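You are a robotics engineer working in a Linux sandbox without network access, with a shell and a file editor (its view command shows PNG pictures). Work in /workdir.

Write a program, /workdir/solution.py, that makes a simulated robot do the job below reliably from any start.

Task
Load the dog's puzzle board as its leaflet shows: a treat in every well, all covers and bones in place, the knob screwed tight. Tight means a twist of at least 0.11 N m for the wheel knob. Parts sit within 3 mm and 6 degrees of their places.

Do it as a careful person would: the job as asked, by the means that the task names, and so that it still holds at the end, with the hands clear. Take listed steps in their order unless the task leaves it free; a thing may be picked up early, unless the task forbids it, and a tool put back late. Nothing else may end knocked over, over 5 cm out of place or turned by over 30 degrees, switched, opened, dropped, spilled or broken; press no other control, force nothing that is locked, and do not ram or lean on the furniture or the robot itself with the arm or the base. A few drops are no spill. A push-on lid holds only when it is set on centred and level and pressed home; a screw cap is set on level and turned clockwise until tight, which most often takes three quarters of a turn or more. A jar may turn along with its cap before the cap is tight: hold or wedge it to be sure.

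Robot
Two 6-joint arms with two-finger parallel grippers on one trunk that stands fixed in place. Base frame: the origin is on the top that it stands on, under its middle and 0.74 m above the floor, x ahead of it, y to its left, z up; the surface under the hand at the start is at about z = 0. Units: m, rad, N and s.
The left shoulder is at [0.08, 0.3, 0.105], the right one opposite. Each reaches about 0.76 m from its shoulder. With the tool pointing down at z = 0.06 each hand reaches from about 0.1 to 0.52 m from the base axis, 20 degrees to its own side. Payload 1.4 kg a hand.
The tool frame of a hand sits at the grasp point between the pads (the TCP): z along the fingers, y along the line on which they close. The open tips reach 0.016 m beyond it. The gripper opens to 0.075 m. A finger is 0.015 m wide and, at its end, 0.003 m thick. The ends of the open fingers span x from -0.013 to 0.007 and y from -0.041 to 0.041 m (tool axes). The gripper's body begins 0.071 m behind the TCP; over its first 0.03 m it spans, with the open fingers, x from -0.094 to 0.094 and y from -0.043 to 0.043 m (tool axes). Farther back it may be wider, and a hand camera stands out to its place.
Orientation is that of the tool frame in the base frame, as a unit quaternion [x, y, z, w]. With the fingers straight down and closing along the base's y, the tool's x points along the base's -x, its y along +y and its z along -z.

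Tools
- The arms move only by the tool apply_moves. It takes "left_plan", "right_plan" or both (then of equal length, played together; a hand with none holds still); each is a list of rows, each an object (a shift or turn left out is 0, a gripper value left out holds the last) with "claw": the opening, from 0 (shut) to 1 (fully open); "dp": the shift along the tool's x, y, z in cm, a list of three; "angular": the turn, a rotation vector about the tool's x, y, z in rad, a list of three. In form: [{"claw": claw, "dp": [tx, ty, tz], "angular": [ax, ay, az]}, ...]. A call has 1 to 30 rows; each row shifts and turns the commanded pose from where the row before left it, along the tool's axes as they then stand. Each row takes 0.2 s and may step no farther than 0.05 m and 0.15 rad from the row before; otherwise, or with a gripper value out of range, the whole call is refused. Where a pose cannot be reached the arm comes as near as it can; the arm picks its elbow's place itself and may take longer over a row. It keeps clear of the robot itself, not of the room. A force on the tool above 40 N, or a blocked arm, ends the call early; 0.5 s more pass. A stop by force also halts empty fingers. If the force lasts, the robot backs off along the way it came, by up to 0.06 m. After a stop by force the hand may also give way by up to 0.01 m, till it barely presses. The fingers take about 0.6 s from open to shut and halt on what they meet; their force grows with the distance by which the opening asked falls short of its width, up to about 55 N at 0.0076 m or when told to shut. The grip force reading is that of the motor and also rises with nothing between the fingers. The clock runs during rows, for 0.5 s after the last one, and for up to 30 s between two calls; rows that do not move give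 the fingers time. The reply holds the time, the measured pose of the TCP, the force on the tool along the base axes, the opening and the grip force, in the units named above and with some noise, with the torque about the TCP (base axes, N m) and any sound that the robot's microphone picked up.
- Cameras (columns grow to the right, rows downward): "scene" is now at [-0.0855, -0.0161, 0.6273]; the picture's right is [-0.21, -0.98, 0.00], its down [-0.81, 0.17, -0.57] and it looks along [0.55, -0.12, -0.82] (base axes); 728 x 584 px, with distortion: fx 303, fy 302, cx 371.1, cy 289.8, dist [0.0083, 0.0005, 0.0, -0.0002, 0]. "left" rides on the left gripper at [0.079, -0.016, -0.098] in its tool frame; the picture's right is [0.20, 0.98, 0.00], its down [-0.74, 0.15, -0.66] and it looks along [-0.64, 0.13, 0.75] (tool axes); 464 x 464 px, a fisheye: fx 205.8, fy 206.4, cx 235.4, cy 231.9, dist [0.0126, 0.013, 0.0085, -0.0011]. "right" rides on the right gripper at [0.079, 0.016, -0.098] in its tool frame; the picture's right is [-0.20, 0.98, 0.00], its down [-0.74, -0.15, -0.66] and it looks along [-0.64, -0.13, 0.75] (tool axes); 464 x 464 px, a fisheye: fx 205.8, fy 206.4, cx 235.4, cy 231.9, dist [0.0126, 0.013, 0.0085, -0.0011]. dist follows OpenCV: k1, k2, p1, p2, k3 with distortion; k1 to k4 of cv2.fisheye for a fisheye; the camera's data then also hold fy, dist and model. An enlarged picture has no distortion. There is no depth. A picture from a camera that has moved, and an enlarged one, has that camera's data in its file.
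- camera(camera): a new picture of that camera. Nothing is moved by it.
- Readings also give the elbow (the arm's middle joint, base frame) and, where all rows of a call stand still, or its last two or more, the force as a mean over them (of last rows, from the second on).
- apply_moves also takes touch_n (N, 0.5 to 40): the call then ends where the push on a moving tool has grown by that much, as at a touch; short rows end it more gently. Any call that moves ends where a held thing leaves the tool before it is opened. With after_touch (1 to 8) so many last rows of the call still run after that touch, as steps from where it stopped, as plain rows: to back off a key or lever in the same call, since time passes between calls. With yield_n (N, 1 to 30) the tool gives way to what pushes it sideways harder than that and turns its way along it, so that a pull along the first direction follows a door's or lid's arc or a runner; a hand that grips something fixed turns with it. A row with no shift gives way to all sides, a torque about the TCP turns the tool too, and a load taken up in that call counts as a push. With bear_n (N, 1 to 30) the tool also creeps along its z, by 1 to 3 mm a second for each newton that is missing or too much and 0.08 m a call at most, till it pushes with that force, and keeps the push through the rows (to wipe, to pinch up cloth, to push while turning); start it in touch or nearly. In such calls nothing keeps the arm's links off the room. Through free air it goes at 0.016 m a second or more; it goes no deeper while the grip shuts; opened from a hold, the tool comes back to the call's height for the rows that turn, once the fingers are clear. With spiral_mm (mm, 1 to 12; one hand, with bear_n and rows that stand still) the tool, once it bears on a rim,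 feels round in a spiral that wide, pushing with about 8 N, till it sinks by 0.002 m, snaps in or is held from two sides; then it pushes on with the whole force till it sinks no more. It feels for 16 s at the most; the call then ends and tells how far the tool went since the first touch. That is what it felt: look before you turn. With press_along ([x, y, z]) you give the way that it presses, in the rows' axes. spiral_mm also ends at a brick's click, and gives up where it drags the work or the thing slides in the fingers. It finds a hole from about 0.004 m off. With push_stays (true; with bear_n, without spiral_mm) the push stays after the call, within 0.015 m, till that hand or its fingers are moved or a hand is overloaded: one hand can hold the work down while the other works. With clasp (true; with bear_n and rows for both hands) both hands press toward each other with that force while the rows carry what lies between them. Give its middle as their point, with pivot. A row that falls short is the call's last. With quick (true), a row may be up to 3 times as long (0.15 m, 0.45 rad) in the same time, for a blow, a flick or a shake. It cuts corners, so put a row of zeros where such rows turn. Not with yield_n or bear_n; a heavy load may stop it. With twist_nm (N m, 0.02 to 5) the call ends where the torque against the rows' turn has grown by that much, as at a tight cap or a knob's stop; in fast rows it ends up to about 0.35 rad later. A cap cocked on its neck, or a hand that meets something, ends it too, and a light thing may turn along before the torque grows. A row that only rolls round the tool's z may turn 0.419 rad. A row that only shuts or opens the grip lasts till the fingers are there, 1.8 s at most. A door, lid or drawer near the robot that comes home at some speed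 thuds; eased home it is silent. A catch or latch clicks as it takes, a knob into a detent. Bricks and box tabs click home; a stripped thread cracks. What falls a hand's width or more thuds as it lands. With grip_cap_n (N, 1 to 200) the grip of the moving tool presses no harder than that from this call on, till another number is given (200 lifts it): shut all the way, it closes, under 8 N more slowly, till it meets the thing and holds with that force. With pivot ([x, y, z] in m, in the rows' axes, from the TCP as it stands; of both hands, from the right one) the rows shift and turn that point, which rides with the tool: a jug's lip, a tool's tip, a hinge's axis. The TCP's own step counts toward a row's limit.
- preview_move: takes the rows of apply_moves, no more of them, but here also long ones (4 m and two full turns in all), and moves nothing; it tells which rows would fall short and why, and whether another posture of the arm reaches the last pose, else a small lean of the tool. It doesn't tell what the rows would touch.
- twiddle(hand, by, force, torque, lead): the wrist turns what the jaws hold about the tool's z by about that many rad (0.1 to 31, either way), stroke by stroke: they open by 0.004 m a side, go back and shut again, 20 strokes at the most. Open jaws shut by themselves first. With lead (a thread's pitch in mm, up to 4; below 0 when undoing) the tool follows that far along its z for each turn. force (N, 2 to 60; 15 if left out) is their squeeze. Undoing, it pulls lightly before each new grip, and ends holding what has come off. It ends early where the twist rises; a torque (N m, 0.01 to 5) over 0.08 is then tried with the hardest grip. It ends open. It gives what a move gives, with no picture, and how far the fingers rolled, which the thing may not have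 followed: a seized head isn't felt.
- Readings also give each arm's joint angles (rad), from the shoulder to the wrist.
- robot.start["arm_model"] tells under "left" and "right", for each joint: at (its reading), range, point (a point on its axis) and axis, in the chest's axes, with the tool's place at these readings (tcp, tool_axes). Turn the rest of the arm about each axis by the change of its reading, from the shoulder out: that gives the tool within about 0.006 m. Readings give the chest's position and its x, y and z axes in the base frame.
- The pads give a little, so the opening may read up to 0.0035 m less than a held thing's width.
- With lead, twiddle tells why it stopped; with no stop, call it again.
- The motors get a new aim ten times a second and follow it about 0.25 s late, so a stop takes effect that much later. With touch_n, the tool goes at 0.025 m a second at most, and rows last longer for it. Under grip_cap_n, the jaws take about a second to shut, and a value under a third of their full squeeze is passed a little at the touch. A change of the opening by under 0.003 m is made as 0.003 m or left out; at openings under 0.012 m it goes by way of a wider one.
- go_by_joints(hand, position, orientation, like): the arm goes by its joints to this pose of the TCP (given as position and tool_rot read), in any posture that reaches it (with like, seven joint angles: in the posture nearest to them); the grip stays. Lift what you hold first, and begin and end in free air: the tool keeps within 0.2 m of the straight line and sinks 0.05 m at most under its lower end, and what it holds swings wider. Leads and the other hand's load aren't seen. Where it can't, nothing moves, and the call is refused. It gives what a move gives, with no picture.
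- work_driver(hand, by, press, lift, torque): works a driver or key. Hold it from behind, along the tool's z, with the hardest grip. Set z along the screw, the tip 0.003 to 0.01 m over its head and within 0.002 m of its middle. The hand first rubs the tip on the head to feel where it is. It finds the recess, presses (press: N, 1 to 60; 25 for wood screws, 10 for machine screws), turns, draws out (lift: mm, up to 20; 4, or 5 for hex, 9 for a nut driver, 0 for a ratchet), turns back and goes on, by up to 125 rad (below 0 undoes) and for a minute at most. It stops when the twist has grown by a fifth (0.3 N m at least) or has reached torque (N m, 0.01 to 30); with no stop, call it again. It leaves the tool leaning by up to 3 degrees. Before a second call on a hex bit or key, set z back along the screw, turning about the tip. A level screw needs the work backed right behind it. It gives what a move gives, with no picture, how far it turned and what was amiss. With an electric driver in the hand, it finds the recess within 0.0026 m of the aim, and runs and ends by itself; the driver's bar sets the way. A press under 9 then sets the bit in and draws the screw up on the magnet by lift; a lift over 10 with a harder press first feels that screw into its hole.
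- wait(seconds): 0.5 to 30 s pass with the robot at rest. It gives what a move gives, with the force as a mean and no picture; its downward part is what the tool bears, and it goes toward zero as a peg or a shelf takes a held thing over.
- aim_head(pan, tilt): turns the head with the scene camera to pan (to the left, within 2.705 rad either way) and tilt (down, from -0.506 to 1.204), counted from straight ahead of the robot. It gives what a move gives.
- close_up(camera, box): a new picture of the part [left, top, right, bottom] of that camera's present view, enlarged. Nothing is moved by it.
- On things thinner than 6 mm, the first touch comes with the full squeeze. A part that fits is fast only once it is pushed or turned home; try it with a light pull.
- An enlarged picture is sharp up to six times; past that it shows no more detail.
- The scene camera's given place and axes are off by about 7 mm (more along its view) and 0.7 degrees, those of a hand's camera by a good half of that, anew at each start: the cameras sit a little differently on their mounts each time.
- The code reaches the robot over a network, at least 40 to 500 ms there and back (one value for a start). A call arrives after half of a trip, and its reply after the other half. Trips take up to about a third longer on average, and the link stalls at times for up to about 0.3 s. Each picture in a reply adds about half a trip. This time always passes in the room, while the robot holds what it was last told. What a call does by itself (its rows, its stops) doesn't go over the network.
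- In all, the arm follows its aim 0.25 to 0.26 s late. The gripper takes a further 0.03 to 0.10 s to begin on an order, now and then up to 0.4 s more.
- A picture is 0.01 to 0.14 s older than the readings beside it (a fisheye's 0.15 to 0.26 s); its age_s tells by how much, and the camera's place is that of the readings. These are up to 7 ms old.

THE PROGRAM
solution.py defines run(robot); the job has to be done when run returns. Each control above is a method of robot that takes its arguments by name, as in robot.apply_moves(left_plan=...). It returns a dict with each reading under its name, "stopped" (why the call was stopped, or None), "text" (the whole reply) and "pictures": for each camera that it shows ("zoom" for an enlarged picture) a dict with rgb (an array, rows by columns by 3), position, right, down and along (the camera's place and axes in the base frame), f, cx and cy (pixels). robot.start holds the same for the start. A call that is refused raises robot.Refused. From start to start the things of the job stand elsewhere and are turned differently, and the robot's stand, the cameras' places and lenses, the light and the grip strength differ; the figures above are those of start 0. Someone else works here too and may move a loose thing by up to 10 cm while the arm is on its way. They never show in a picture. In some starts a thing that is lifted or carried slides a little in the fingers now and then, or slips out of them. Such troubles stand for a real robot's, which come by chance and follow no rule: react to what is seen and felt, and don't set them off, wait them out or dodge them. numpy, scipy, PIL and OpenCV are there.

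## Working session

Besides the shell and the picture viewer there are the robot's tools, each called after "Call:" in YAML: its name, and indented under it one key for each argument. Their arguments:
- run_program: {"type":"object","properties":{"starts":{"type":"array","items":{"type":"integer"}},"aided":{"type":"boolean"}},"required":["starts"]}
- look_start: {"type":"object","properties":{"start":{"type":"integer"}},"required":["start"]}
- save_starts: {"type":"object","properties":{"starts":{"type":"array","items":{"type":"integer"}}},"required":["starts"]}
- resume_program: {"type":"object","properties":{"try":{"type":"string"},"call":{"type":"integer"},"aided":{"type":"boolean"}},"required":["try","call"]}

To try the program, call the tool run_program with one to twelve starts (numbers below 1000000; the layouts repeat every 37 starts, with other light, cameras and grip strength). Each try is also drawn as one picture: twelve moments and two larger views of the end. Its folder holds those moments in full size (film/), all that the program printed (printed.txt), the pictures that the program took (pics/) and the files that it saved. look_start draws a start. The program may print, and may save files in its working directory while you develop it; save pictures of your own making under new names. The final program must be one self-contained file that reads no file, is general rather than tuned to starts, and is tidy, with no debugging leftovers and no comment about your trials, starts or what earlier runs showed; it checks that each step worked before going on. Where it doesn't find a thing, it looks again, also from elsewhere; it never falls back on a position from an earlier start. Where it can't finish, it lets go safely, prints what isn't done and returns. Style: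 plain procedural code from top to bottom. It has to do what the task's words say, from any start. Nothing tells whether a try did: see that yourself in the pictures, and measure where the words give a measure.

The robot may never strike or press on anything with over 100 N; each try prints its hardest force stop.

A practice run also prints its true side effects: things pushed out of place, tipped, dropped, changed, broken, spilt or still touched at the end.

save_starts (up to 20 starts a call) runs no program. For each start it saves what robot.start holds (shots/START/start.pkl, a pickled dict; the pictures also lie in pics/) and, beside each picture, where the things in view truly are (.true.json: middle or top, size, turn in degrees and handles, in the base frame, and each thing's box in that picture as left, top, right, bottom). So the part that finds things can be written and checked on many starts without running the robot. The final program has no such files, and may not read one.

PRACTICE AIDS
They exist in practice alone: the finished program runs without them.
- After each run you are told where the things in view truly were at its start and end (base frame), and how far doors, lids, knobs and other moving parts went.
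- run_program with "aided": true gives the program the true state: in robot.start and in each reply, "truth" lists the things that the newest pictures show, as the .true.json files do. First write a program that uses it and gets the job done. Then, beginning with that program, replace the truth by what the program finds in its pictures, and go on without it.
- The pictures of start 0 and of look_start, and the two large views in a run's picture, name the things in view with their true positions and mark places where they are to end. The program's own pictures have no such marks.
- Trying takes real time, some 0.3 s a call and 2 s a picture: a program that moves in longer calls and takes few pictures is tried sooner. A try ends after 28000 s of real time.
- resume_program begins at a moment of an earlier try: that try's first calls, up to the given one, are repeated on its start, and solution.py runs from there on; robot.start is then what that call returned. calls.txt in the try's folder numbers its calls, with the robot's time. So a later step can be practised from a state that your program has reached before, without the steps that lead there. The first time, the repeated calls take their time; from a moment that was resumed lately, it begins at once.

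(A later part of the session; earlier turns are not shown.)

Call:
run_program:
  starts: [278343,675288,562194,437632,172329,770805,771612,235042,67862,315171,149939,771682]

```text
start 278343: the program ran to its end; ended at 1177 s after 738 calls; force stops 0; side effects: none; picture: runs/048_start278343/film.png
truly, at the start (base frame, m): puzzle board middle [0.349, 0.045, 0.033], turned -91.0 degrees; dog treat middle [0.407, 0.341, 0.01], turned -100.0 degrees; dog treat middle [0.459, 0.359, 0.01], turned -77.0 degrees; dog treat middle [0.469, 0.413, 0.01], turned -54.0 degrees; dog treat middle [0.427, 0.449, 0.01], turned -31.0 degrees; dog treat middle [0.375, 0.43, 0.01], turned -8.0 degrees; dog treat middle [0.365, 0.376, 0.01], turned 15.0 degrees; dog treat middle [0.417, 0.395, 0.01], turned 38.0 degrees; puzzle wheel middle [0.527, -0.313, 0.011], turned -173.0 degrees; hiding cup middle [0.242, 0.339, 0.021], turned 61.0 degrees; hiding cup middle [0.2, 0.106, 0.021], turned -6.0 degrees; puzzle slider middle [0.161, 0.021, 0.014], turned 152.0 degrees; locking bone middle [0.13, -0.134, 0.011], turned 123.0 degrees; puzzle slider middle [0.208, -0.093, 0.014], turned 61.0 degrees; locking bone middle [0.328, -0.364, 0.011], turned -95.0 degrees; wheel knob middle [0.533, 0.037, 0.011], turned 134.0 degrees
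truly, at the end (base frame, m): puzzle board middle [0.35, 0.045, 0.033], turned -92.0 degrees; dog treat middle [0.376, -0.022, 0.018], turned -148.0 degrees; dog treat middle [0.373, -0.079, 0.018], turned -125.0 degrees; puzzle wheel middle [0.352, 0.137, 0.044], turned -93.0 degrees; hiding cup middle [0.307, 0.038, 0.047], turned 87.0 degrees; hiding cup middle [0.391, 0.036, 0.047], turned -160.0 degrees; puzzle slider middle [0.375, -0.024, 0.04], turned 88.0 degrees; locking bone middle [0.318, -0.081, 0.037], turned 88.0 degrees; puzzle slider middle [0.373, -0.082, 0.04], turned -92.0 degrees; locking bone middle [0.321, -0.021, 0.037], turned -91.0 degrees; wheel knob middle [0.352, 0.137, 0.066], turned 106.0 degrees

start 675288: the program ran to its end; ended at 1300 s after 701 calls; force stops 0; side effects: none; picture: runs/048_start675288/film.png
truly, at the start (base frame, m): puzzle board middle [0.322, -0.038, 0.033], turned -90.0 degrees; dog treat middle [0.307, 0.195, 0.01], turned -92.0 degrees; dog treat middle [0.355, 0.221, 0.01], turned -69.0 degrees; dog treat middle [0.357, 0.276, 0.01], turned -46.0 degrees; dog treat middle [0.31, 0.305, 0.01], turned -23.0 degrees; dog treat middle [0.262, 0.279, 0.01], turned 0.0 degrees; dog treat middle [0.26, 0.224, 0.01], turned 23.0 degrees; dog treat middle [0.308, 0.25, 0.01], turned 46.0 degrees; puzzle wheel middle [0.475, -0.416, 0.011], turned 99.0 degrees; hiding cup middle [0.458, 0.187, 0.021], turned 163.0 degrees; hiding cup middle [0.187, 0.082, 0.021], turned -124.0 degrees; puzzle slider middle [0.153, -0.044, 0.014], turned -144.0 degrees; locking bone middle [0.14, -0.181, 0.011], turned 108.0 degrees; puzzle slider middle [0.469, -0.014, 0.014], turned 45.0 degrees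; locking bone middle [0.233, -0.28, 0.011], turned 129.0 degrees; wheel knob middle [0.478, -0.228, 0.011], turned -73.0 degrees
truly, at the end (base frame, m): puzzle board middle [0.321, -0.038, 0.033], turned -90.0 degrees; dog treat middle [0.348, -0.162, 0.018], turned -125.0 degrees; dog treat middle [0.348, -0.106, 0.018], turned -112.0 degrees; puzzle wheel middle [0.32, 0.054, 0.044], turned -91.0 degrees; hiding cup middle [0.279, -0.045, 0.047], turned 164.0 degrees; hiding cup middle [0.363, -0.045, 0.047], turned -134.0 degrees; puzzle slider middle [0.349, -0.105, 0.04], turned 91.0 degrees; locking bone middle [0.295, -0.164, 0.037], turned -90.0 degrees; puzzle slider middle [0.349, -0.163, 0.04], turned -90.0 degrees; locking bone middle [0.296, -0.105, 0.037], turned -90.0 degrees; wheel knob middle [0.32, 0.054, 0.066], turned -70.0 degrees

start 562194: the program ran to its end; ended at 1090 s after 728 calls; force stops 0; side effects: none; picture: runs/048_start562194/film.png
truly, at the start (base frame, m): puzzle board middle [0.241, 0.068, 0.033], turned -91.0 degrees; dog treat middle [0.281, 0.341, 0.01], turned -88.0 degrees; dog treat middle [0.327, 0.371, 0.01], turned -65.0 degrees; dog treat middle [0.325, 0.426, 0.01], turned -42.0 degrees; dog treat middle [0.276, 0.451, 0.01], turned -19.0 degrees; dog treat middle [0.229, 0.422, 0.01], turned 4.0 degrees; dog treat middle [0.232, 0.367, 0.01], turned 27.0 degrees; dog treat middle [0.278, 0.396, 0.01], turned 50.0 degrees; puzzle wheel middle [0.6, -0.248, 0.011], turned 40.0 degrees; hiding cup middle [0.528, -0.036, 0.021], turned -175.0 degrees; hiding cup middle [0.43, 0.237, 0.021], turned -167.0 degrees; puzzle slider middle [0.258, -0.195, 0.014], turned 109.0 degrees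; locking bone middle [0.188, -0.162, 0.011], turned -17.0 degrees; puzzle slider middle [0.313, -0.266, 0.014], turned -63.0 degrees; locking bone middle [0.381, -0.175, 0.011], turned 75.0 degrees; wheel knob middle [0.387, -0.039, 0.011], turned 103.0 degrees
truly, at the end (base frame, m): puzzle board middle [0.241, 0.068, 0.033], turned -91.0 degrees; dog treat middle [0.265, 0.001, 0.018], turned -179.0 degrees; dog treat middle [0.199, 0.061, 0.018], turned -66.0 degrees; dog treat middle [0.265, -0.057, 0.018], turned -123.0 degrees; puzzle wheel middle [0.243, 0.16, 0.044], turned -91.0 degrees; hiding cup middle [0.199, 0.062, 0.047], turned -135.0 degrees; hiding cup middle [0.282, 0.059, 0.047], turned -169.0 degrees; puzzle slider middle [0.267, -0.001, 0.04], turned 89.0 degrees; locking bone middle [0.213, -0.057, 0.037], turned -91.0 degrees; puzzle slider middle [0.266, -0.059, 0.04], turned -91.0 degrees; locking bone middle [0.213, 0.0, 0.037], turned 89.0 degrees; wheel knob middle [0.243, 0.16, 0.066], turned 103.0 degrees

start 437632: the program ran to its end; ended at 1361 s after 725 calls; force stops 0; side effects: none; picture: runs/048_start437632/film.png
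truly, at the start (base frame, m): puzzle board middle [0.385, 0.073, 0.033], turned -89.0 degrees; dog treat middle [0.292, 0.34, 0.01], turned -74.0 degrees; dog treat middle [0.33, 0.38, 0.01], turned -51.0 degrees; dog treat middle [0.315, 0.432, 0.01], turned -28.0 degrees; dog treat middle [0.261, 0.445, 0.01], turned -5.0 degrees; dog treat middle [0.223, 0.405, 0.01], turned 18.0 degrees; dog treat middle [0.239, 0.353, 0.01], turned 41.0 degrees; dog treat middle [0.277, 0.392, 0.01], turned 64.0 degrees; puzzle wheel middle [0.549, -0.327, 0.011], turned 3.0 degrees; hiding cup middle [0.547, 0.272, 0.021], turned 78.0 degrees; hiding cup middle [0.319, -0.214, 0.021], turned -106.0 degrees; puzzle slider middle [0.29, -0.327, 0.014], turned 97.0 degrees; locking bone middle [0.177, -0.198, 0.011], turned 101.0 degrees; puzzle slider middle [0.204, -0.077, 0.014], turned -129.0 degrees; locking bone middle [0.172, -0.296, 0.011], turned 59.0 degrees; wheel knob middle [0.524, -0.067, 0.011], turned -1.0 degrees
truly, at the end (base frame, m): puzzle board middle [0.339, -0.003, 0.033], turned -89.0 degrees; dog treat middle [0.365, -0.126, 0.018], turned -118.0 degrees; dog treat middle [0.366, -0.071, 0.018], turned 164.0 degrees; puzzle wheel middle [0.339, 0.089, 0.044], turned -89.0 degrees; hiding cup middle [0.297, -0.01, 0.047], turned 47.0 degrees; hiding cup middle [0.381, -0.009, 0.047], turned -166.0 degrees; puzzle slider middle [0.367, -0.129, 0.04], turned 91.0 degrees; locking bone middle [0.312, -0.071, 0.037], turned 90.0 degrees; puzzle slider middle [0.367, -0.071, 0.04], turned 91.0 degrees; locking bone middle [0.314, -0.129, 0.037], turned 91.0 degrees; wheel knob middle [0.338, 0.089, 0.066], turned -1.0 degrees

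start 172329: the program ran to its end; ended at 1408 s after 863 calls; force stops 0; side effects: none; picture: runs/048_start172329/film.png
truly, at the start (base frame, m): puzzle board middle [0.356, -0.142, 0.033], turned 86.0 degrees; dog treat middle [0.438, 0.229, 0.01], turned -77.0 degrees; dog treat middle [0.478, 0.266, 0.01], turned -54.0 degrees; dog treat middle [0.466, 0.32, 0.01], turned -31.0 degrees; dog treat middle [0.413, 0.336, 0.01], turned -8.0 degrees; dog treat middle [0.373, 0.298, 0.01], turned 15.0 degrees; dog treat middle [0.385, 0.245, 0.01], turned 38.0 degrees; dog treat middle [0.426, 0.282, 0.01], turned 61.0 degrees; puzzle wheel middle [0.474, -0.443, 0.011], turned -70.0 degrees; hiding cup middle [0.166, 0.104, 0.021], turned 118.0 degrees; hiding cup middle [0.434, 0.098, 0.021], turned -133.0 degrees; puzzle slider middle [0.173, -0.017, 0.014], turned -121.0 degrees; locking bone middle [0.516, -0.091, 0.011], turned 142.0 degrees; puzzle slider middle [0.074, -0.137, 0.014], turned -22.0 degrees; locking bone middle [0.323, -0.405, 0.011], turned -11.0 degrees; wheel knob middle [0.529, -0.172, 0.011], turned -86.0 degrees
truly, at the end (base frame, m): puzzle board middle [0.356, -0.142, 0.033], turned 86.0 degrees; dog treat middle [0.335, -0.07, 0.018], turned -145.0 degrees; dog treat middle [0.34, -0.012, 0.018], turned -122.0 degrees; dog treat middle [0.399, -0.138, 0.018], turned -30.0 degrees; puzzle wheel middle [0.349, -0.235, 0.044], turned 89.0 degrees; hiding cup middle [0.313, -0.131, 0.047], turned -20.0 degrees; hiding cup middle [0.398, -0.138, 0.047], turned 178.0 degrees; puzzle slider middle [0.334, -0.072, 0.04], turned 87.0 degrees; locking bone middle [0.394, -0.019, 0.037], turned -95.0 degrees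; puzzle slider middle [0.338, -0.015, 0.04], turned 86.0 degrees; locking bone middle [0.387, -0.077, 0.037], turned 85.0 degrees; wheel knob middle [0.348, -0.234, 0.066], turned 147.0 degrees

start 770805: the program ran to its end; ended at 1127 s after 736 calls; force stops 0; side effects: none; picture: runs/048_start770805/film.png
truly, at the start (base frame, m): puzzle board middle [0.36, 0.26, 0.033], turned -90.0 degrees; dog treat middle [0.321, 0.53, 0.01], turned -110.0 degrees; dog treat middle [0.375, 0.54, 0.01], turned -87.0 degrees; dog treat middle [0.394, 0.591, 0.01], turned -64.0 degrees; dog treat middle [0.359, 0.634, 0.01], turned -41.0 degrees; dog treat middle [0.304, 0.624, 0.01], turned -18.0 degrees; dog treat middle [0.285, 0.572, 0.01], turned 5.0 degrees; dog treat middle [0.34, 0.582, 0.01], turned 28.0 degrees; puzzle wheel middle [0.378, -0.127, 0.011], turned -45.0 degrees; hiding cup middle [0.524, 0.178, 0.021], turned 118.0 degrees; hiding cup middle [0.501, 0.281, 0.021], turned -133.0 degrees; puzzle slider middle [0.367, 0.021, 0.014], turned 31.0 degrees; locking bone middle [0.515, -0.046, 0.011], turned -22.0 degrees; puzzle slider middle [0.174, 0.271, 0.014], turned 3.0 degrees; locking bone middle [0.138, -0.08, 0.011], turned 49.0 degrees; wheel knob middle [0.449, 0.046, 0.011], turned 107.0 degrees
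truly, at the end (base frame, m): puzzle board middle [0.36, 0.26, 0.033], turned -90.0 degrees; puzzle wheel middle [0.36, 0.351, 0.044], turned -90.0 degrees; hiding cup middle [0.318, 0.252, 0.047], turned 119.0 degrees; hiding cup middle [0.403, 0.251, 0.047], turned -143.0 degrees; puzzle slider middle [0.387, 0.191, 0.04], turned 90.0 degrees; locking bone middle [0.333, 0.135, 0.037], turned 90.0 degrees; puzzle slider middle [0.386, 0.134, 0.04], turned -92.0 degrees; locking bone middle [0.334, 0.191, 0.037], turned -90.0 degrees; wheel knob middle [0.36, 0.352, 0.066], turned 112.0 degrees

start 771612: the program ran to its end; ended at 1189 s after 643 calls; force stops 0; side effects: none; picture: runs/048_start771612/film.png
truly, at the start (base frame, m): puzzle board middle [0.363, 0.251, 0.033], turned -91.0 degrees; dog treat middle [0.322, 0.55, 0.01], turned -86.0 degrees; dog treat middle [0.368, 0.581, 0.01], turned -63.0 degrees; dog treat middle [0.364, 0.636, 0.01], turned -40.0 degrees; dog treat middle [0.315, 0.66, 0.01], turned -17.0 degrees; dog treat middle [0.269, 0.63, 0.01], turned 6.0 degrees; dog treat middle [0.272, 0.575, 0.01], turned 29.0 degrees; dog treat middle [0.318, 0.605, 0.01], turned 52.0 degrees; puzzle wheel middle [0.532, -0.042, 0.011], turned -10.0 degrees; hiding cup middle [0.515, 0.192, 0.021], turned 173.0 degrees; hiding cup middle [0.196, 0.285, 0.021], turned -175.0 degrees; puzzle slider middle [0.384, -0.167, 0.014], turned 136.0 degrees; locking bone middle [0.333, -0.032, 0.011], turned -32.0 degrees; puzzle slider middle [0.223, 0.064, 0.014], turned 154.0 degrees; locking bone middle [0.102, -0.028, 0.011], turned 55.0 degrees; wheel knob middle [0.498, 0.08, 0.011], turned -91.0 degrees
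truly, at the end (base frame, m): puzzle board middle [0.363, 0.251, 0.033], turned -91.0 degrees; puzzle wheel middle [0.364, 0.342, 0.044], turned -88.0 degrees; hiding cup middle [0.406, 0.242, 0.047], turned 174.0 degrees; hiding cup middle [0.321, 0.243, 0.047], turned -172.0 degrees; puzzle slider middle [0.387, 0.124, 0.04], turned -90.0 degrees; locking bone middle [0.335, 0.183, 0.037], turned -91.0 degrees; puzzle slider middle [0.389, 0.183, 0.04], turned -91.0 degrees; locking bone middle [0.337, 0.125, 0.037], turned 89.0 degrees; wheel knob middle [0.364, 0.343, 0.066], turned 0.0 degrees

start 235042: the program ran to its end; ended at 1166 s after 708 calls; force stops 0; side effects: none; picture: runs/048_start235042/film.png
truly, at the start (base frame, m): puzzle board middle [0.31, 0.01, 0.033], turned -90.0 degrees; dog treat middle [0.346, 0.273, 0.01], turned -88.0 degrees; dog treat middle [0.393, 0.302, 0.01], turned -65.0 degrees; dog treat middle [0.392, 0.357, 0.01], turned -42.0 degrees; dog treat middle [0.343, 0.383, 0.01], turned -19.0 degrees; dog treat middle [0.297, 0.354, 0.01], turned 4.0 degrees; dog treat middle [0.298, 0.299, 0.01], turned 27.0 degrees; dog treat middle [0.345, 0.328, 0.01], turned 50.0 degrees; puzzle wheel middle [0.352, -0.288, 0.011], turned 0.0 degrees; hiding cup middle [0.089, 0.058, 0.021], turned -16.0 degrees; hiding cup middle [0.116, -0.016, 0.021], turned 85.0 degrees; puzzle slider middle [0.468, 0.058, 0.014], turned -130.0 degrees; locking bone middle [0.446, -0.174, 0.011], turned -91.0 degrees; locking bone middle [0.22, -0.252, 0.011], turned -178.0 degrees; wheel knob middle [0.113, -0.103, 0.011], turned 77.0 degrees; treat tray middle [0.345, 0.328, 0.005], turned -88.0 degrees
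truly, at the end (base frame, m): puzzle board middle [0.31, 0.01, 0.033], turned -90.0 degrees; dog treat middle [0.336, -0.116, 0.018], turned -131.0 degrees; puzzle wheel middle [0.31, 0.102, 0.044], turned -89.0 degrees; hiding cup middle [0.268, 0.003, 0.047], turned 15.0 degrees; hiding cup middle [0.352, 0.001, 0.047], turned 86.0 degrees; puzzle slider middle [0.337, -0.058, 0.04], turned -90.0 degrees; locking bone middle [0.283, -0.058, 0.037], turned -90.0 degrees; puzzle slider middle [0.337, -0.116, 0.04], turned -90.0 degrees; locking bone middle [0.283, -0.116, 0.037], turned -90.0 degrees; wheel knob middle [0.31, 0.102, 0.066], turned 78.0 degrees

start 67862: the program ran to its end; ended at 1037 s after 664 calls; force stops 0; side effects: none; picture: runs/048_start67862/film.png
truly, at the start (base frame, m): puzzle board middle [0.362, 0.274, 0.033], turned -92.0 degrees; dog treat middle [0.377, 0.533, 0.01], turned -73.0 degrees; dog treat middle [0.415, 0.573, 0.01], turned -50.0 degrees; dog treat middle [0.399, 0.625, 0.01], turned -27.0 degrees; dog treat middle [0.346, 0.638, 0.01], turned -4.0 degrees; dog treat middle [0.308, 0.598, 0.01], turned 19.0 degrees; dog treat middle [0.324, 0.546, 0.01], turned 42.0 degrees; dog treat middle [0.362, 0.585, 0.01], turned 65.0 degrees; puzzle wheel middle [0.379, -0.004, 0.011], turned 106.0 degrees; hiding cup middle [0.508, 0.417, 0.021], turned -105.0 degrees; hiding cup middle [0.523, 0.192, 0.021], turned 167.0 degrees; puzzle slider middle [0.17, 0.199, 0.014], turned 65.0 degrees; locking bone middle [0.206, -0.065, 0.011], turned -80.0 degrees; puzzle slider middle [0.121, -0.084, 0.014], turned 135.0 degrees; locking bone middle [0.123, 0.093, 0.011], turned 176.0 degrees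; wheel knob middle [0.487, 0.116, 0.011], turned 80.0 degrees
truly, at the end (base frame, m): puzzle board middle [0.362, 0.274, 0.033], turned -92.0 degrees; puzzle wheel middle [0.366, 0.366, 0.044], turned -94.0 degrees; hiding cup middle [0.403, 0.264, 0.047], turned -107.0 degrees; hiding cup middle [0.32, 0.267, 0.047], turned 165.0 degrees; puzzle slider middle [0.384, 0.148, 0.04], turned 88.0 degrees; locking bone middle [0.331, 0.149, 0.037], turned 88.0 degrees; puzzle slider middle [0.386, 0.206, 0.04], turned -92.0 degrees; locking bone middle [0.333, 0.207, 0.037], turned -92.0 degrees; wheel knob middle [0.366, 0.366, 0.066], turned 78.0 degrees; juicer lid middle [0.37, -0.335, 0.046], turned -90.0 degrees

start 315171: the program ran to its end; ended at 1225 s after 608 calls; force stops 0; side effects: none; picture: runs/048_start315171/film.png
truly, at the start (base frame, m): puzzle board middle [0.338, -0.055, 0.033], turned -94.0 degrees; dog treat middle [0.298, 0.214, 0.01], turned -75.0 degrees; dog treat middle [0.337, 0.252, 0.01], turned -52.0 degrees; dog treat middle [0.322, 0.306, 0.01], turned -29.0 degrees; dog treat middle [0.269, 0.32, 0.01], turned -6.0 degrees; dog treat middle [0.23, 0.281, 0.01], turned 17.0 degrees; dog treat middle [0.244, 0.228, 0.01], turned 40.0 degrees; dog treat middle [0.283, 0.267, 0.01], turned 63.0 degrees; puzzle wheel middle [0.601, -0.372, 0.011], turned 58.0 degrees; hiding cup middle [0.483, 0.203, 0.021], turned 57.0 degrees; hiding cup middle [0.491, -0.12, 0.021], turned -17.0 degrees; puzzle slider middle [0.144, -0.146, 0.014], turned -2.0 degrees; locking bone middle [0.375, -0.386, 0.011], turned -83.0 degrees; puzzle slider middle [0.427, -0.3, 0.014], turned -156.0 degrees; locking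 bone middle [0.232, -0.385, 0.011], turned -7.0 degrees; wheel knob middle [0.48, -0.388, 0.011], turned 81.0 degrees
truly, at the end (base frame, m): puzzle board middle [0.338, -0.055, 0.033], turned -94.0 degrees; dog treat middle [0.38, 0.033, 0.025], turned -60.0 degrees; dog treat middle [0.359, -0.124, 0.018], turned -147.0 degrees; dog treat middle [0.355, -0.185, 0.018], turned 56.0 degrees; dog treat middle [0.38, -0.066, 0.018], turned -171.0 degrees; dog treat middle [0.294, -0.062, 0.018], turned 12.0 degrees; dog treat middle [0.327, 0.071, 0.025], turned 36.0 degrees; dog treat middle [0.321, 0.002, 0.025], turned 58.0 degrees; puzzle wheel middle [0.514, -0.357, 0.024], turned 61.0 degrees; hiding cup middle [0.483, 0.203, 0.021], turned 57.0 degrees; hiding cup middle [0.491, -0.12, 0.021], turned -17.0 degrees; puzzle slider middle [0.144, -0.146, 0.014], turned -2.0 degrees; locking bone middle [0.375, -0.386, 0.011], turned -83.0 degrees; puzzle slider middle [0.427, -0.3, 0.014], turned -156.0 degrees; locking bone middle [0.232, -0.385, 0.011], turned -7.0 degrees; wheel knob middle [0.48, -0.389, 0.011], turned 81.0 degrees
Not done: wheel, knob, cup 1, cup 2, slider 1, slider 2, bone 1, bone 2 (no loose wheel was found within reach).

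start 149939: the program ran to its end; ended at 1394 s after 702 calls; force stops 0; side effects: none; picture: runs/048_start149939/film.png
truly, at the start (base frame, m): puzzle board middle [0.36, 0.16, 0.033], turned -90.0 degrees; dog treat middle [0.359, 0.432, 0.01], turned -119.0 degrees; dog treat middle [0.414, 0.432, 0.01], turned -96.0 degrees; dog treat middle [0.441, 0.48, 0.01], turned -73.0 degrees; dog treat middle [0.413, 0.528, 0.01], turned -50.0 degrees; dog treat middle [0.358, 0.527, 0.01], turned -27.0 degrees; dog treat middle [0.331, 0.479, 0.01], turned -4.0 degrees; dog treat middle [0.386, 0.48, 0.01], turned 19.0 degrees; puzzle wheel middle [0.146, -0.127, 0.011], turned 83.0 degrees; hiding cup middle [0.496, 0.259, 0.021], turned 110.0 degrees; hiding cup middle [0.54, 0.113, 0.021], turned 4.0 degrees; puzzle slider middle [0.102, 0.131, 0.014], turned 21.0 degrees; locking bone middle [0.507, -0.008, 0.011], turned 157.0 degrees; puzzle slider middle [0.433, -0.153, 0.014], turned 150.0 degrees; locking bone middle [0.167, 0.076, 0.011], turned 0.0 degrees; wheel knob middle [0.506, -0.178, 0.011], turned 165.0 degrees
truly, at the end (base frame, m): puzzle board middle [0.36, 0.16, 0.033], turned -90.0 degrees; puzzle wheel middle [0.36, 0.252, 0.044], turned -89.0 degrees; hiding cup middle [0.402, 0.152, 0.047], turned 99.0 degrees; hiding cup middle [0.319, 0.153, 0.047], turned 2.0 degrees; puzzle slider middle [0.387, 0.092, 0.04], turned 90.0 degrees; locking bone middle [0.333, 0.033, 0.037], turned 91.0 degrees; puzzle slider middle [0.387, 0.034, 0.04], turned -90.0 degrees; locking bone middle [0.334, 0.092, 0.037], turned -90.0 degrees; wheel knob middle [0.36, 0.252, 0.066], turned 159.0 degrees

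start 771682: the program ran to its end; ended at 1334 s after 808 calls; force stops 0; side effects: none; picture: runs/048_start771682/film.png
truly, at the start (base frame, m): puzzle board middle [0.36, 0.01, 0.033], turned -90.0 degrees; dog treat middle [0.311, 0.275, 0.01], turned -77.0 degrees; dog treat middle [0.351, 0.312, 0.01], turned -54.0 degrees; dog treat middle [0.339, 0.366, 0.01], turned -31.0 degrees; dog treat middle [0.286, 0.382, 0.01], turned -8.0 degrees; dog treat middle [0.246, 0.344, 0.01], turned 15.0 degrees; dog treat middle [0.259, 0.291, 0.01], turned 38.0 degrees; dog treat middle [0.299, 0.328, 0.01], turned 61.0 degrees; puzzle wheel middle [0.578, -0.328, 0.011], turned -94.0 degrees; hiding cup middle [0.523, -0.088, 0.021], turned 85.0 degrees; hiding cup middle [0.516, 0.339, 0.021], turned 169.0 degrees; puzzle slider middle [0.314, -0.334, 0.014], turned -62.0 degrees; locking bone middle [0.44, -0.224, 0.011], turned -176.0 degrees; puzzle slider middle [0.179, -0.146, 0.014], turned 60.0 degrees; locking bone middle [0.412, -0.429, 0.011], turned -35.0 degrees; wheel knob middle [0.234, -0.302, 0.011], turned 86.0 degrees
truly, at the end (base frame, m): puzzle board middle [0.36, 0.01, 0.033], turned -90.0 degrees; dog treat middle [0.386, -0.117, 0.018], turned -71.0 degrees; dog treat middle [0.387, -0.056, 0.018], turned -107.0 degrees; puzzle wheel middle [0.359, 0.103, 0.044], turned -90.0 degrees; hiding cup middle [0.318, 0.003, 0.047], turned 115.0 degrees; hiding cup middle [0.403, 0.002, 0.047], turned -91.0 degrees; puzzle slider middle [0.387, -0.115, 0.04], turned -89.0 degrees; locking bone middle [0.333, -0.057, 0.037], turned -90.0 degrees; puzzle slider middle [0.387, -0.058, 0.04], turned -90.0 degrees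; locking bone middle [0.333, -0.115, 0.037], turned 90.0 degrees; wheel knob middle [0.36, 0.102, 0.066], turned 87.0 degrees
```

```bash
cd /workdir && ls && ls -d runs/048* 2>/dev/null | head -20; ls dev | head -100; cat build.sh
```

```text
build.sh
dev
pics
resume.sh
runs
shots
solution.py
src
start0
tools_layout.py
runs/048_start149939
runs/048_start172329
runs/048_start235042
runs/048_start278343
runs/048_start315171
runs/048_start437632
runs/048_start562194
runs/048_start675288
runs/048_start67862
runs/048_start770805
runs/048_start771612
runs/048_start771682
askew.py
ba.py
board_cmp.py
board_eval.py
brief.sh
chk.py
col.py
coll.py
coll2.py
coll3.py
coll4.py
coll5.py
ed.py
ends.py
event_view.py
events.sh
exp10.py
exp11.py
exp12.py
exp2.py
exp3.py
exp4.py
exp5.py
exp6.py
exp7.py
exp8.py
exp9.py
fall_eval.py
final_033.py
final_036.py
final_048.py
final_view.py
fing.py
flip_view.py
fr.py
fr2.py
held_eval.py
held_eval2.py
hz.py
kfit.py
kfit2.py
kin.py
leaf.py
lib.py
mont.py
offplan.py
offsurvey.py
rect.py
refit.py
region.py
replan.py
replay_check.py
rigid_eval.py
shape.py
shape2.py
shape3.py
show.py
show2.py
sink_stats.py
slider_eval.py
slider_eval2.py
slip1.py
span_view.py
spot_eval.py
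strip_eval.py
t1.py
t2.py
t3.py
top.py
tumble2.py
tumble_eval.py
vis0.py
wall.py
wcol.py
wheel_track.py
wtest.py
wtest2.py
x_751.py
zc.py
#!/bin/bash
# build.sh [final] [extra file]
cd /workdir
if [ "$1" = final ]; then cat src/[a-z]_*.py | grep -v '#DBG$' > solution.py; else cat src/[a-z]_*.py $1 > solution.py; fi
python -m pyflakes solution.py 2>/dev/null; python -c "import ast;ast.parse(open('solution.py').read())"; wc -l solution.py
```

```bash
cd /workdir && cmp solution.py dev/final_048.py && echo same; ls runs/048_start315171 | head; cat runs/048_start315171/printed.txt | tail -5; cat dev/span_view.py; cat dev/final_view.py; wc -l runs/048_start315171/calls.txt
```

```text
same
calls.txt
film
film.png
pics
printed.txt
solution.py
Not done: wheel, knob, cup 1, cup 2, slider 1, slider 2, bone 1, bone 2 (no loose wheel was found within reach).
import sys,glob,os,cv2,numpy as np
run,a,b=sys.argv[1],float(sys.argv[2]),float(sys.argv[3]); r=f'/workdir/runs/{run}'
calls=[float(l.split()[1]) for l in open(r+'/calls.txt') if l.split()[3] in ('camera','close_up')]
files=sorted((f for f in glob.glob(r+'/pics/*.png') if not os.path.basename(f).startswith('000')),key=lambda f:int(os.path.basename(f).split('_')[0]))
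tiles=[]
for f,t in zip(files,calls):
    if a<=t<=b:
        im=cv2.resize(cv2.imread(f),(270,270),interpolation=cv2.INTER_AREA); cv2.putText(im,f'{t:.0f}s',(5,20),0,0.6,(255,255,255),2); tiles.append(im)
while len(tiles)%7: tiles.append(tiles[0]*0)
cv2.imwrite('/workdir/pics/span.png',np.vstack([np.hstack(tiles[i:i+7]) for i in range(0,len(tiles),7)]))
import sys,glob,os,cv2,numpy as np
pat=sys.argv[1]; tiles=[]
for r in sorted(glob.glob(f'/workdir/runs/{pat}')):
    calls=[(int(l.split()[0]),float(l.split()[1])) for l in open(r+'/calls.txt') if l.split()[3] in ('camera','close_up')]
    files=sorted((f for f in glob.glob(r+'/pics/*.png') if not os.path.basename(f).startswith('000')),key=lambda f:int(os.path.basename(f).split('_')[0]))
    kinds=[f.split('_')[-1][:-4] for f in files]
    best=None; surveys=[]
    for k in range(len(files)-2):
        if kinds[k:k+3]==['scene','zoom','scene']:
            im=cv2.imread(files[k+1]); h,w=im.shape[:2]
            hsv=cv2.cvtColor(im[h//5:-h//5,w//8:-w//8],cv2.COLOR_BGR2HSV); g=((hsv[...,0]>45)&(hsv[...,0]<85)&(hsv[...,1]>110)).mean()
            n,t=calls[min(k,len(calls)-1)]
            surveys.append(f'{t:.0f}'+('w' if g>=0.025 else ''))
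            if g<0.025: best=(t,im)
    print(r[-7:],len(files)==len(calls),'surveys at',' '.join(surveys))
    t=cv2.resize(best[1],(480,385),interpolation=cv2.INTER_AREA); cv2.putText(t,r[-7:]+f' {best[0]:.0f} s',(5,20),0,0.6,(255,255,255),2); tiles.append(t)
while len(tiles)%4: tiles.append(tiles[0]*0)
cv2.imwrite('/workdir/pics/treats.png',np.vstack([np.hstack(tiles[i:i+4]) for i in range(0,len(tiles),4)]))
608 runs/048_start315171/calls.txt
```

```bash
cd /workdir && (time python dev/final_view.py "048*") 2>&1 | tail -20; ls runs/048_start315171/film; ls runs/048_start315171/*.png
```

```text
t149939 True surveys at 15 17 182 187 444 948w 1168w 1386w
t172329 True surveys at 10 11 160 165 534 939w 972w 1087w 1124w 1405w
t235042 True surveys at 10 12 165 169 386 797w 888w 1162w
t278343 True surveys at 10 11 163 166 402 865w 1172w
t315171 True surveys at 10 11 161 165 410 465 716 720 971 975
t437632 True surveys at 11 13 49 51 213 218 481 1012w 1353w
t562194 True surveys at 10 11 156 159 347 782w 1086w
t675288 True surveys at 11 13 184 188 467 919w 1292w
rt67862 True surveys at 14 16 157 160 258 380 761w 1032w
t770805 True surveys at 10 11 173 176 194 388 779w 1072w 1124w
t771612 True surveys at 11 13 171 176 408 815w 1171w
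t771682 True surveys at 10 11 148 152 404 1016w 1330w

real	0m1.139s
user	0m1.168s
sys	0m0.056s
00_0s.png
01_54s.png
02_108s.png
03_196s.png
04_307s.png
05_465s.png
06_554s.png
07_717s.png
08_809s.png
09_975s.png
10_1084s.png
11_1225s.png
runs/048_start315171/film.png
```

```bash
cd /workdir && python dev/span_view.py 048_start315171 400 560 && awk '$2>=400 && $2<=480' runs/048_start315171/calls.txt | cut -c1-150
```

```text
271 400.7 s apply_moves
272 402.9 s apply_moves
273 403.0 s close_up
274 403.2 s camera
275 409.8 s apply_moves
276 409.9 s camera
277 410.4 s close_up
278 411.4 s camera
279 411.8 s close_up
280 412.2 s close_up
281 412.7 s close_up
282 412.9 s close_up
283 413.3 s close_up
284 413.6 s close_up
285 414.0 s close_up
286 414.3 s close_up
287 414.7 s close_up
288 415.0 s close_up
289 415.2 s close_up
290 415.5 s close_up
291 415.7 s close_up
292 416.2 s close_up
293 416.4 s close_up
294 424.1 s apply_moves
295 425.5 s apply_moves
296 425.6 s camera
297 425.9 s close_up
298 429.4 s apply_moves
299 429.5 s close_up
300 432.4 s apply_moves
301 435.0 s apply_moves
302 437.7 s apply_moves
303 441.3 s apply_moves
304 448.1 s apply_moves
305 448.2 s camera
306 448.4 s close_up
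307 450.3 s apply_moves
308 450.4 s close_up
309 451.9 s apply_moves
310 453.2 s apply_moves
311 454.5 s apply_moves
312 456.1 s apply_moves
313 458.3 s apply_moves
314 460.7 s apply_moves
315 465.1 s apply_moves
316 465.2 s camera
317 465.6 s close_up
318 466.7 s camera
319 467.1 s close_up
320 467.5 s close_up
321 467.8 s close_up
322 468.1 s close_up
323 468.4 s close_up
324 468.8 s close_up
325 469.1 s close_up
326 469.5 s close_up
327 477.1 s apply_moves
328 478.8 s apply_moves
329 478.9 s close_up
330 479.1 s camera
```

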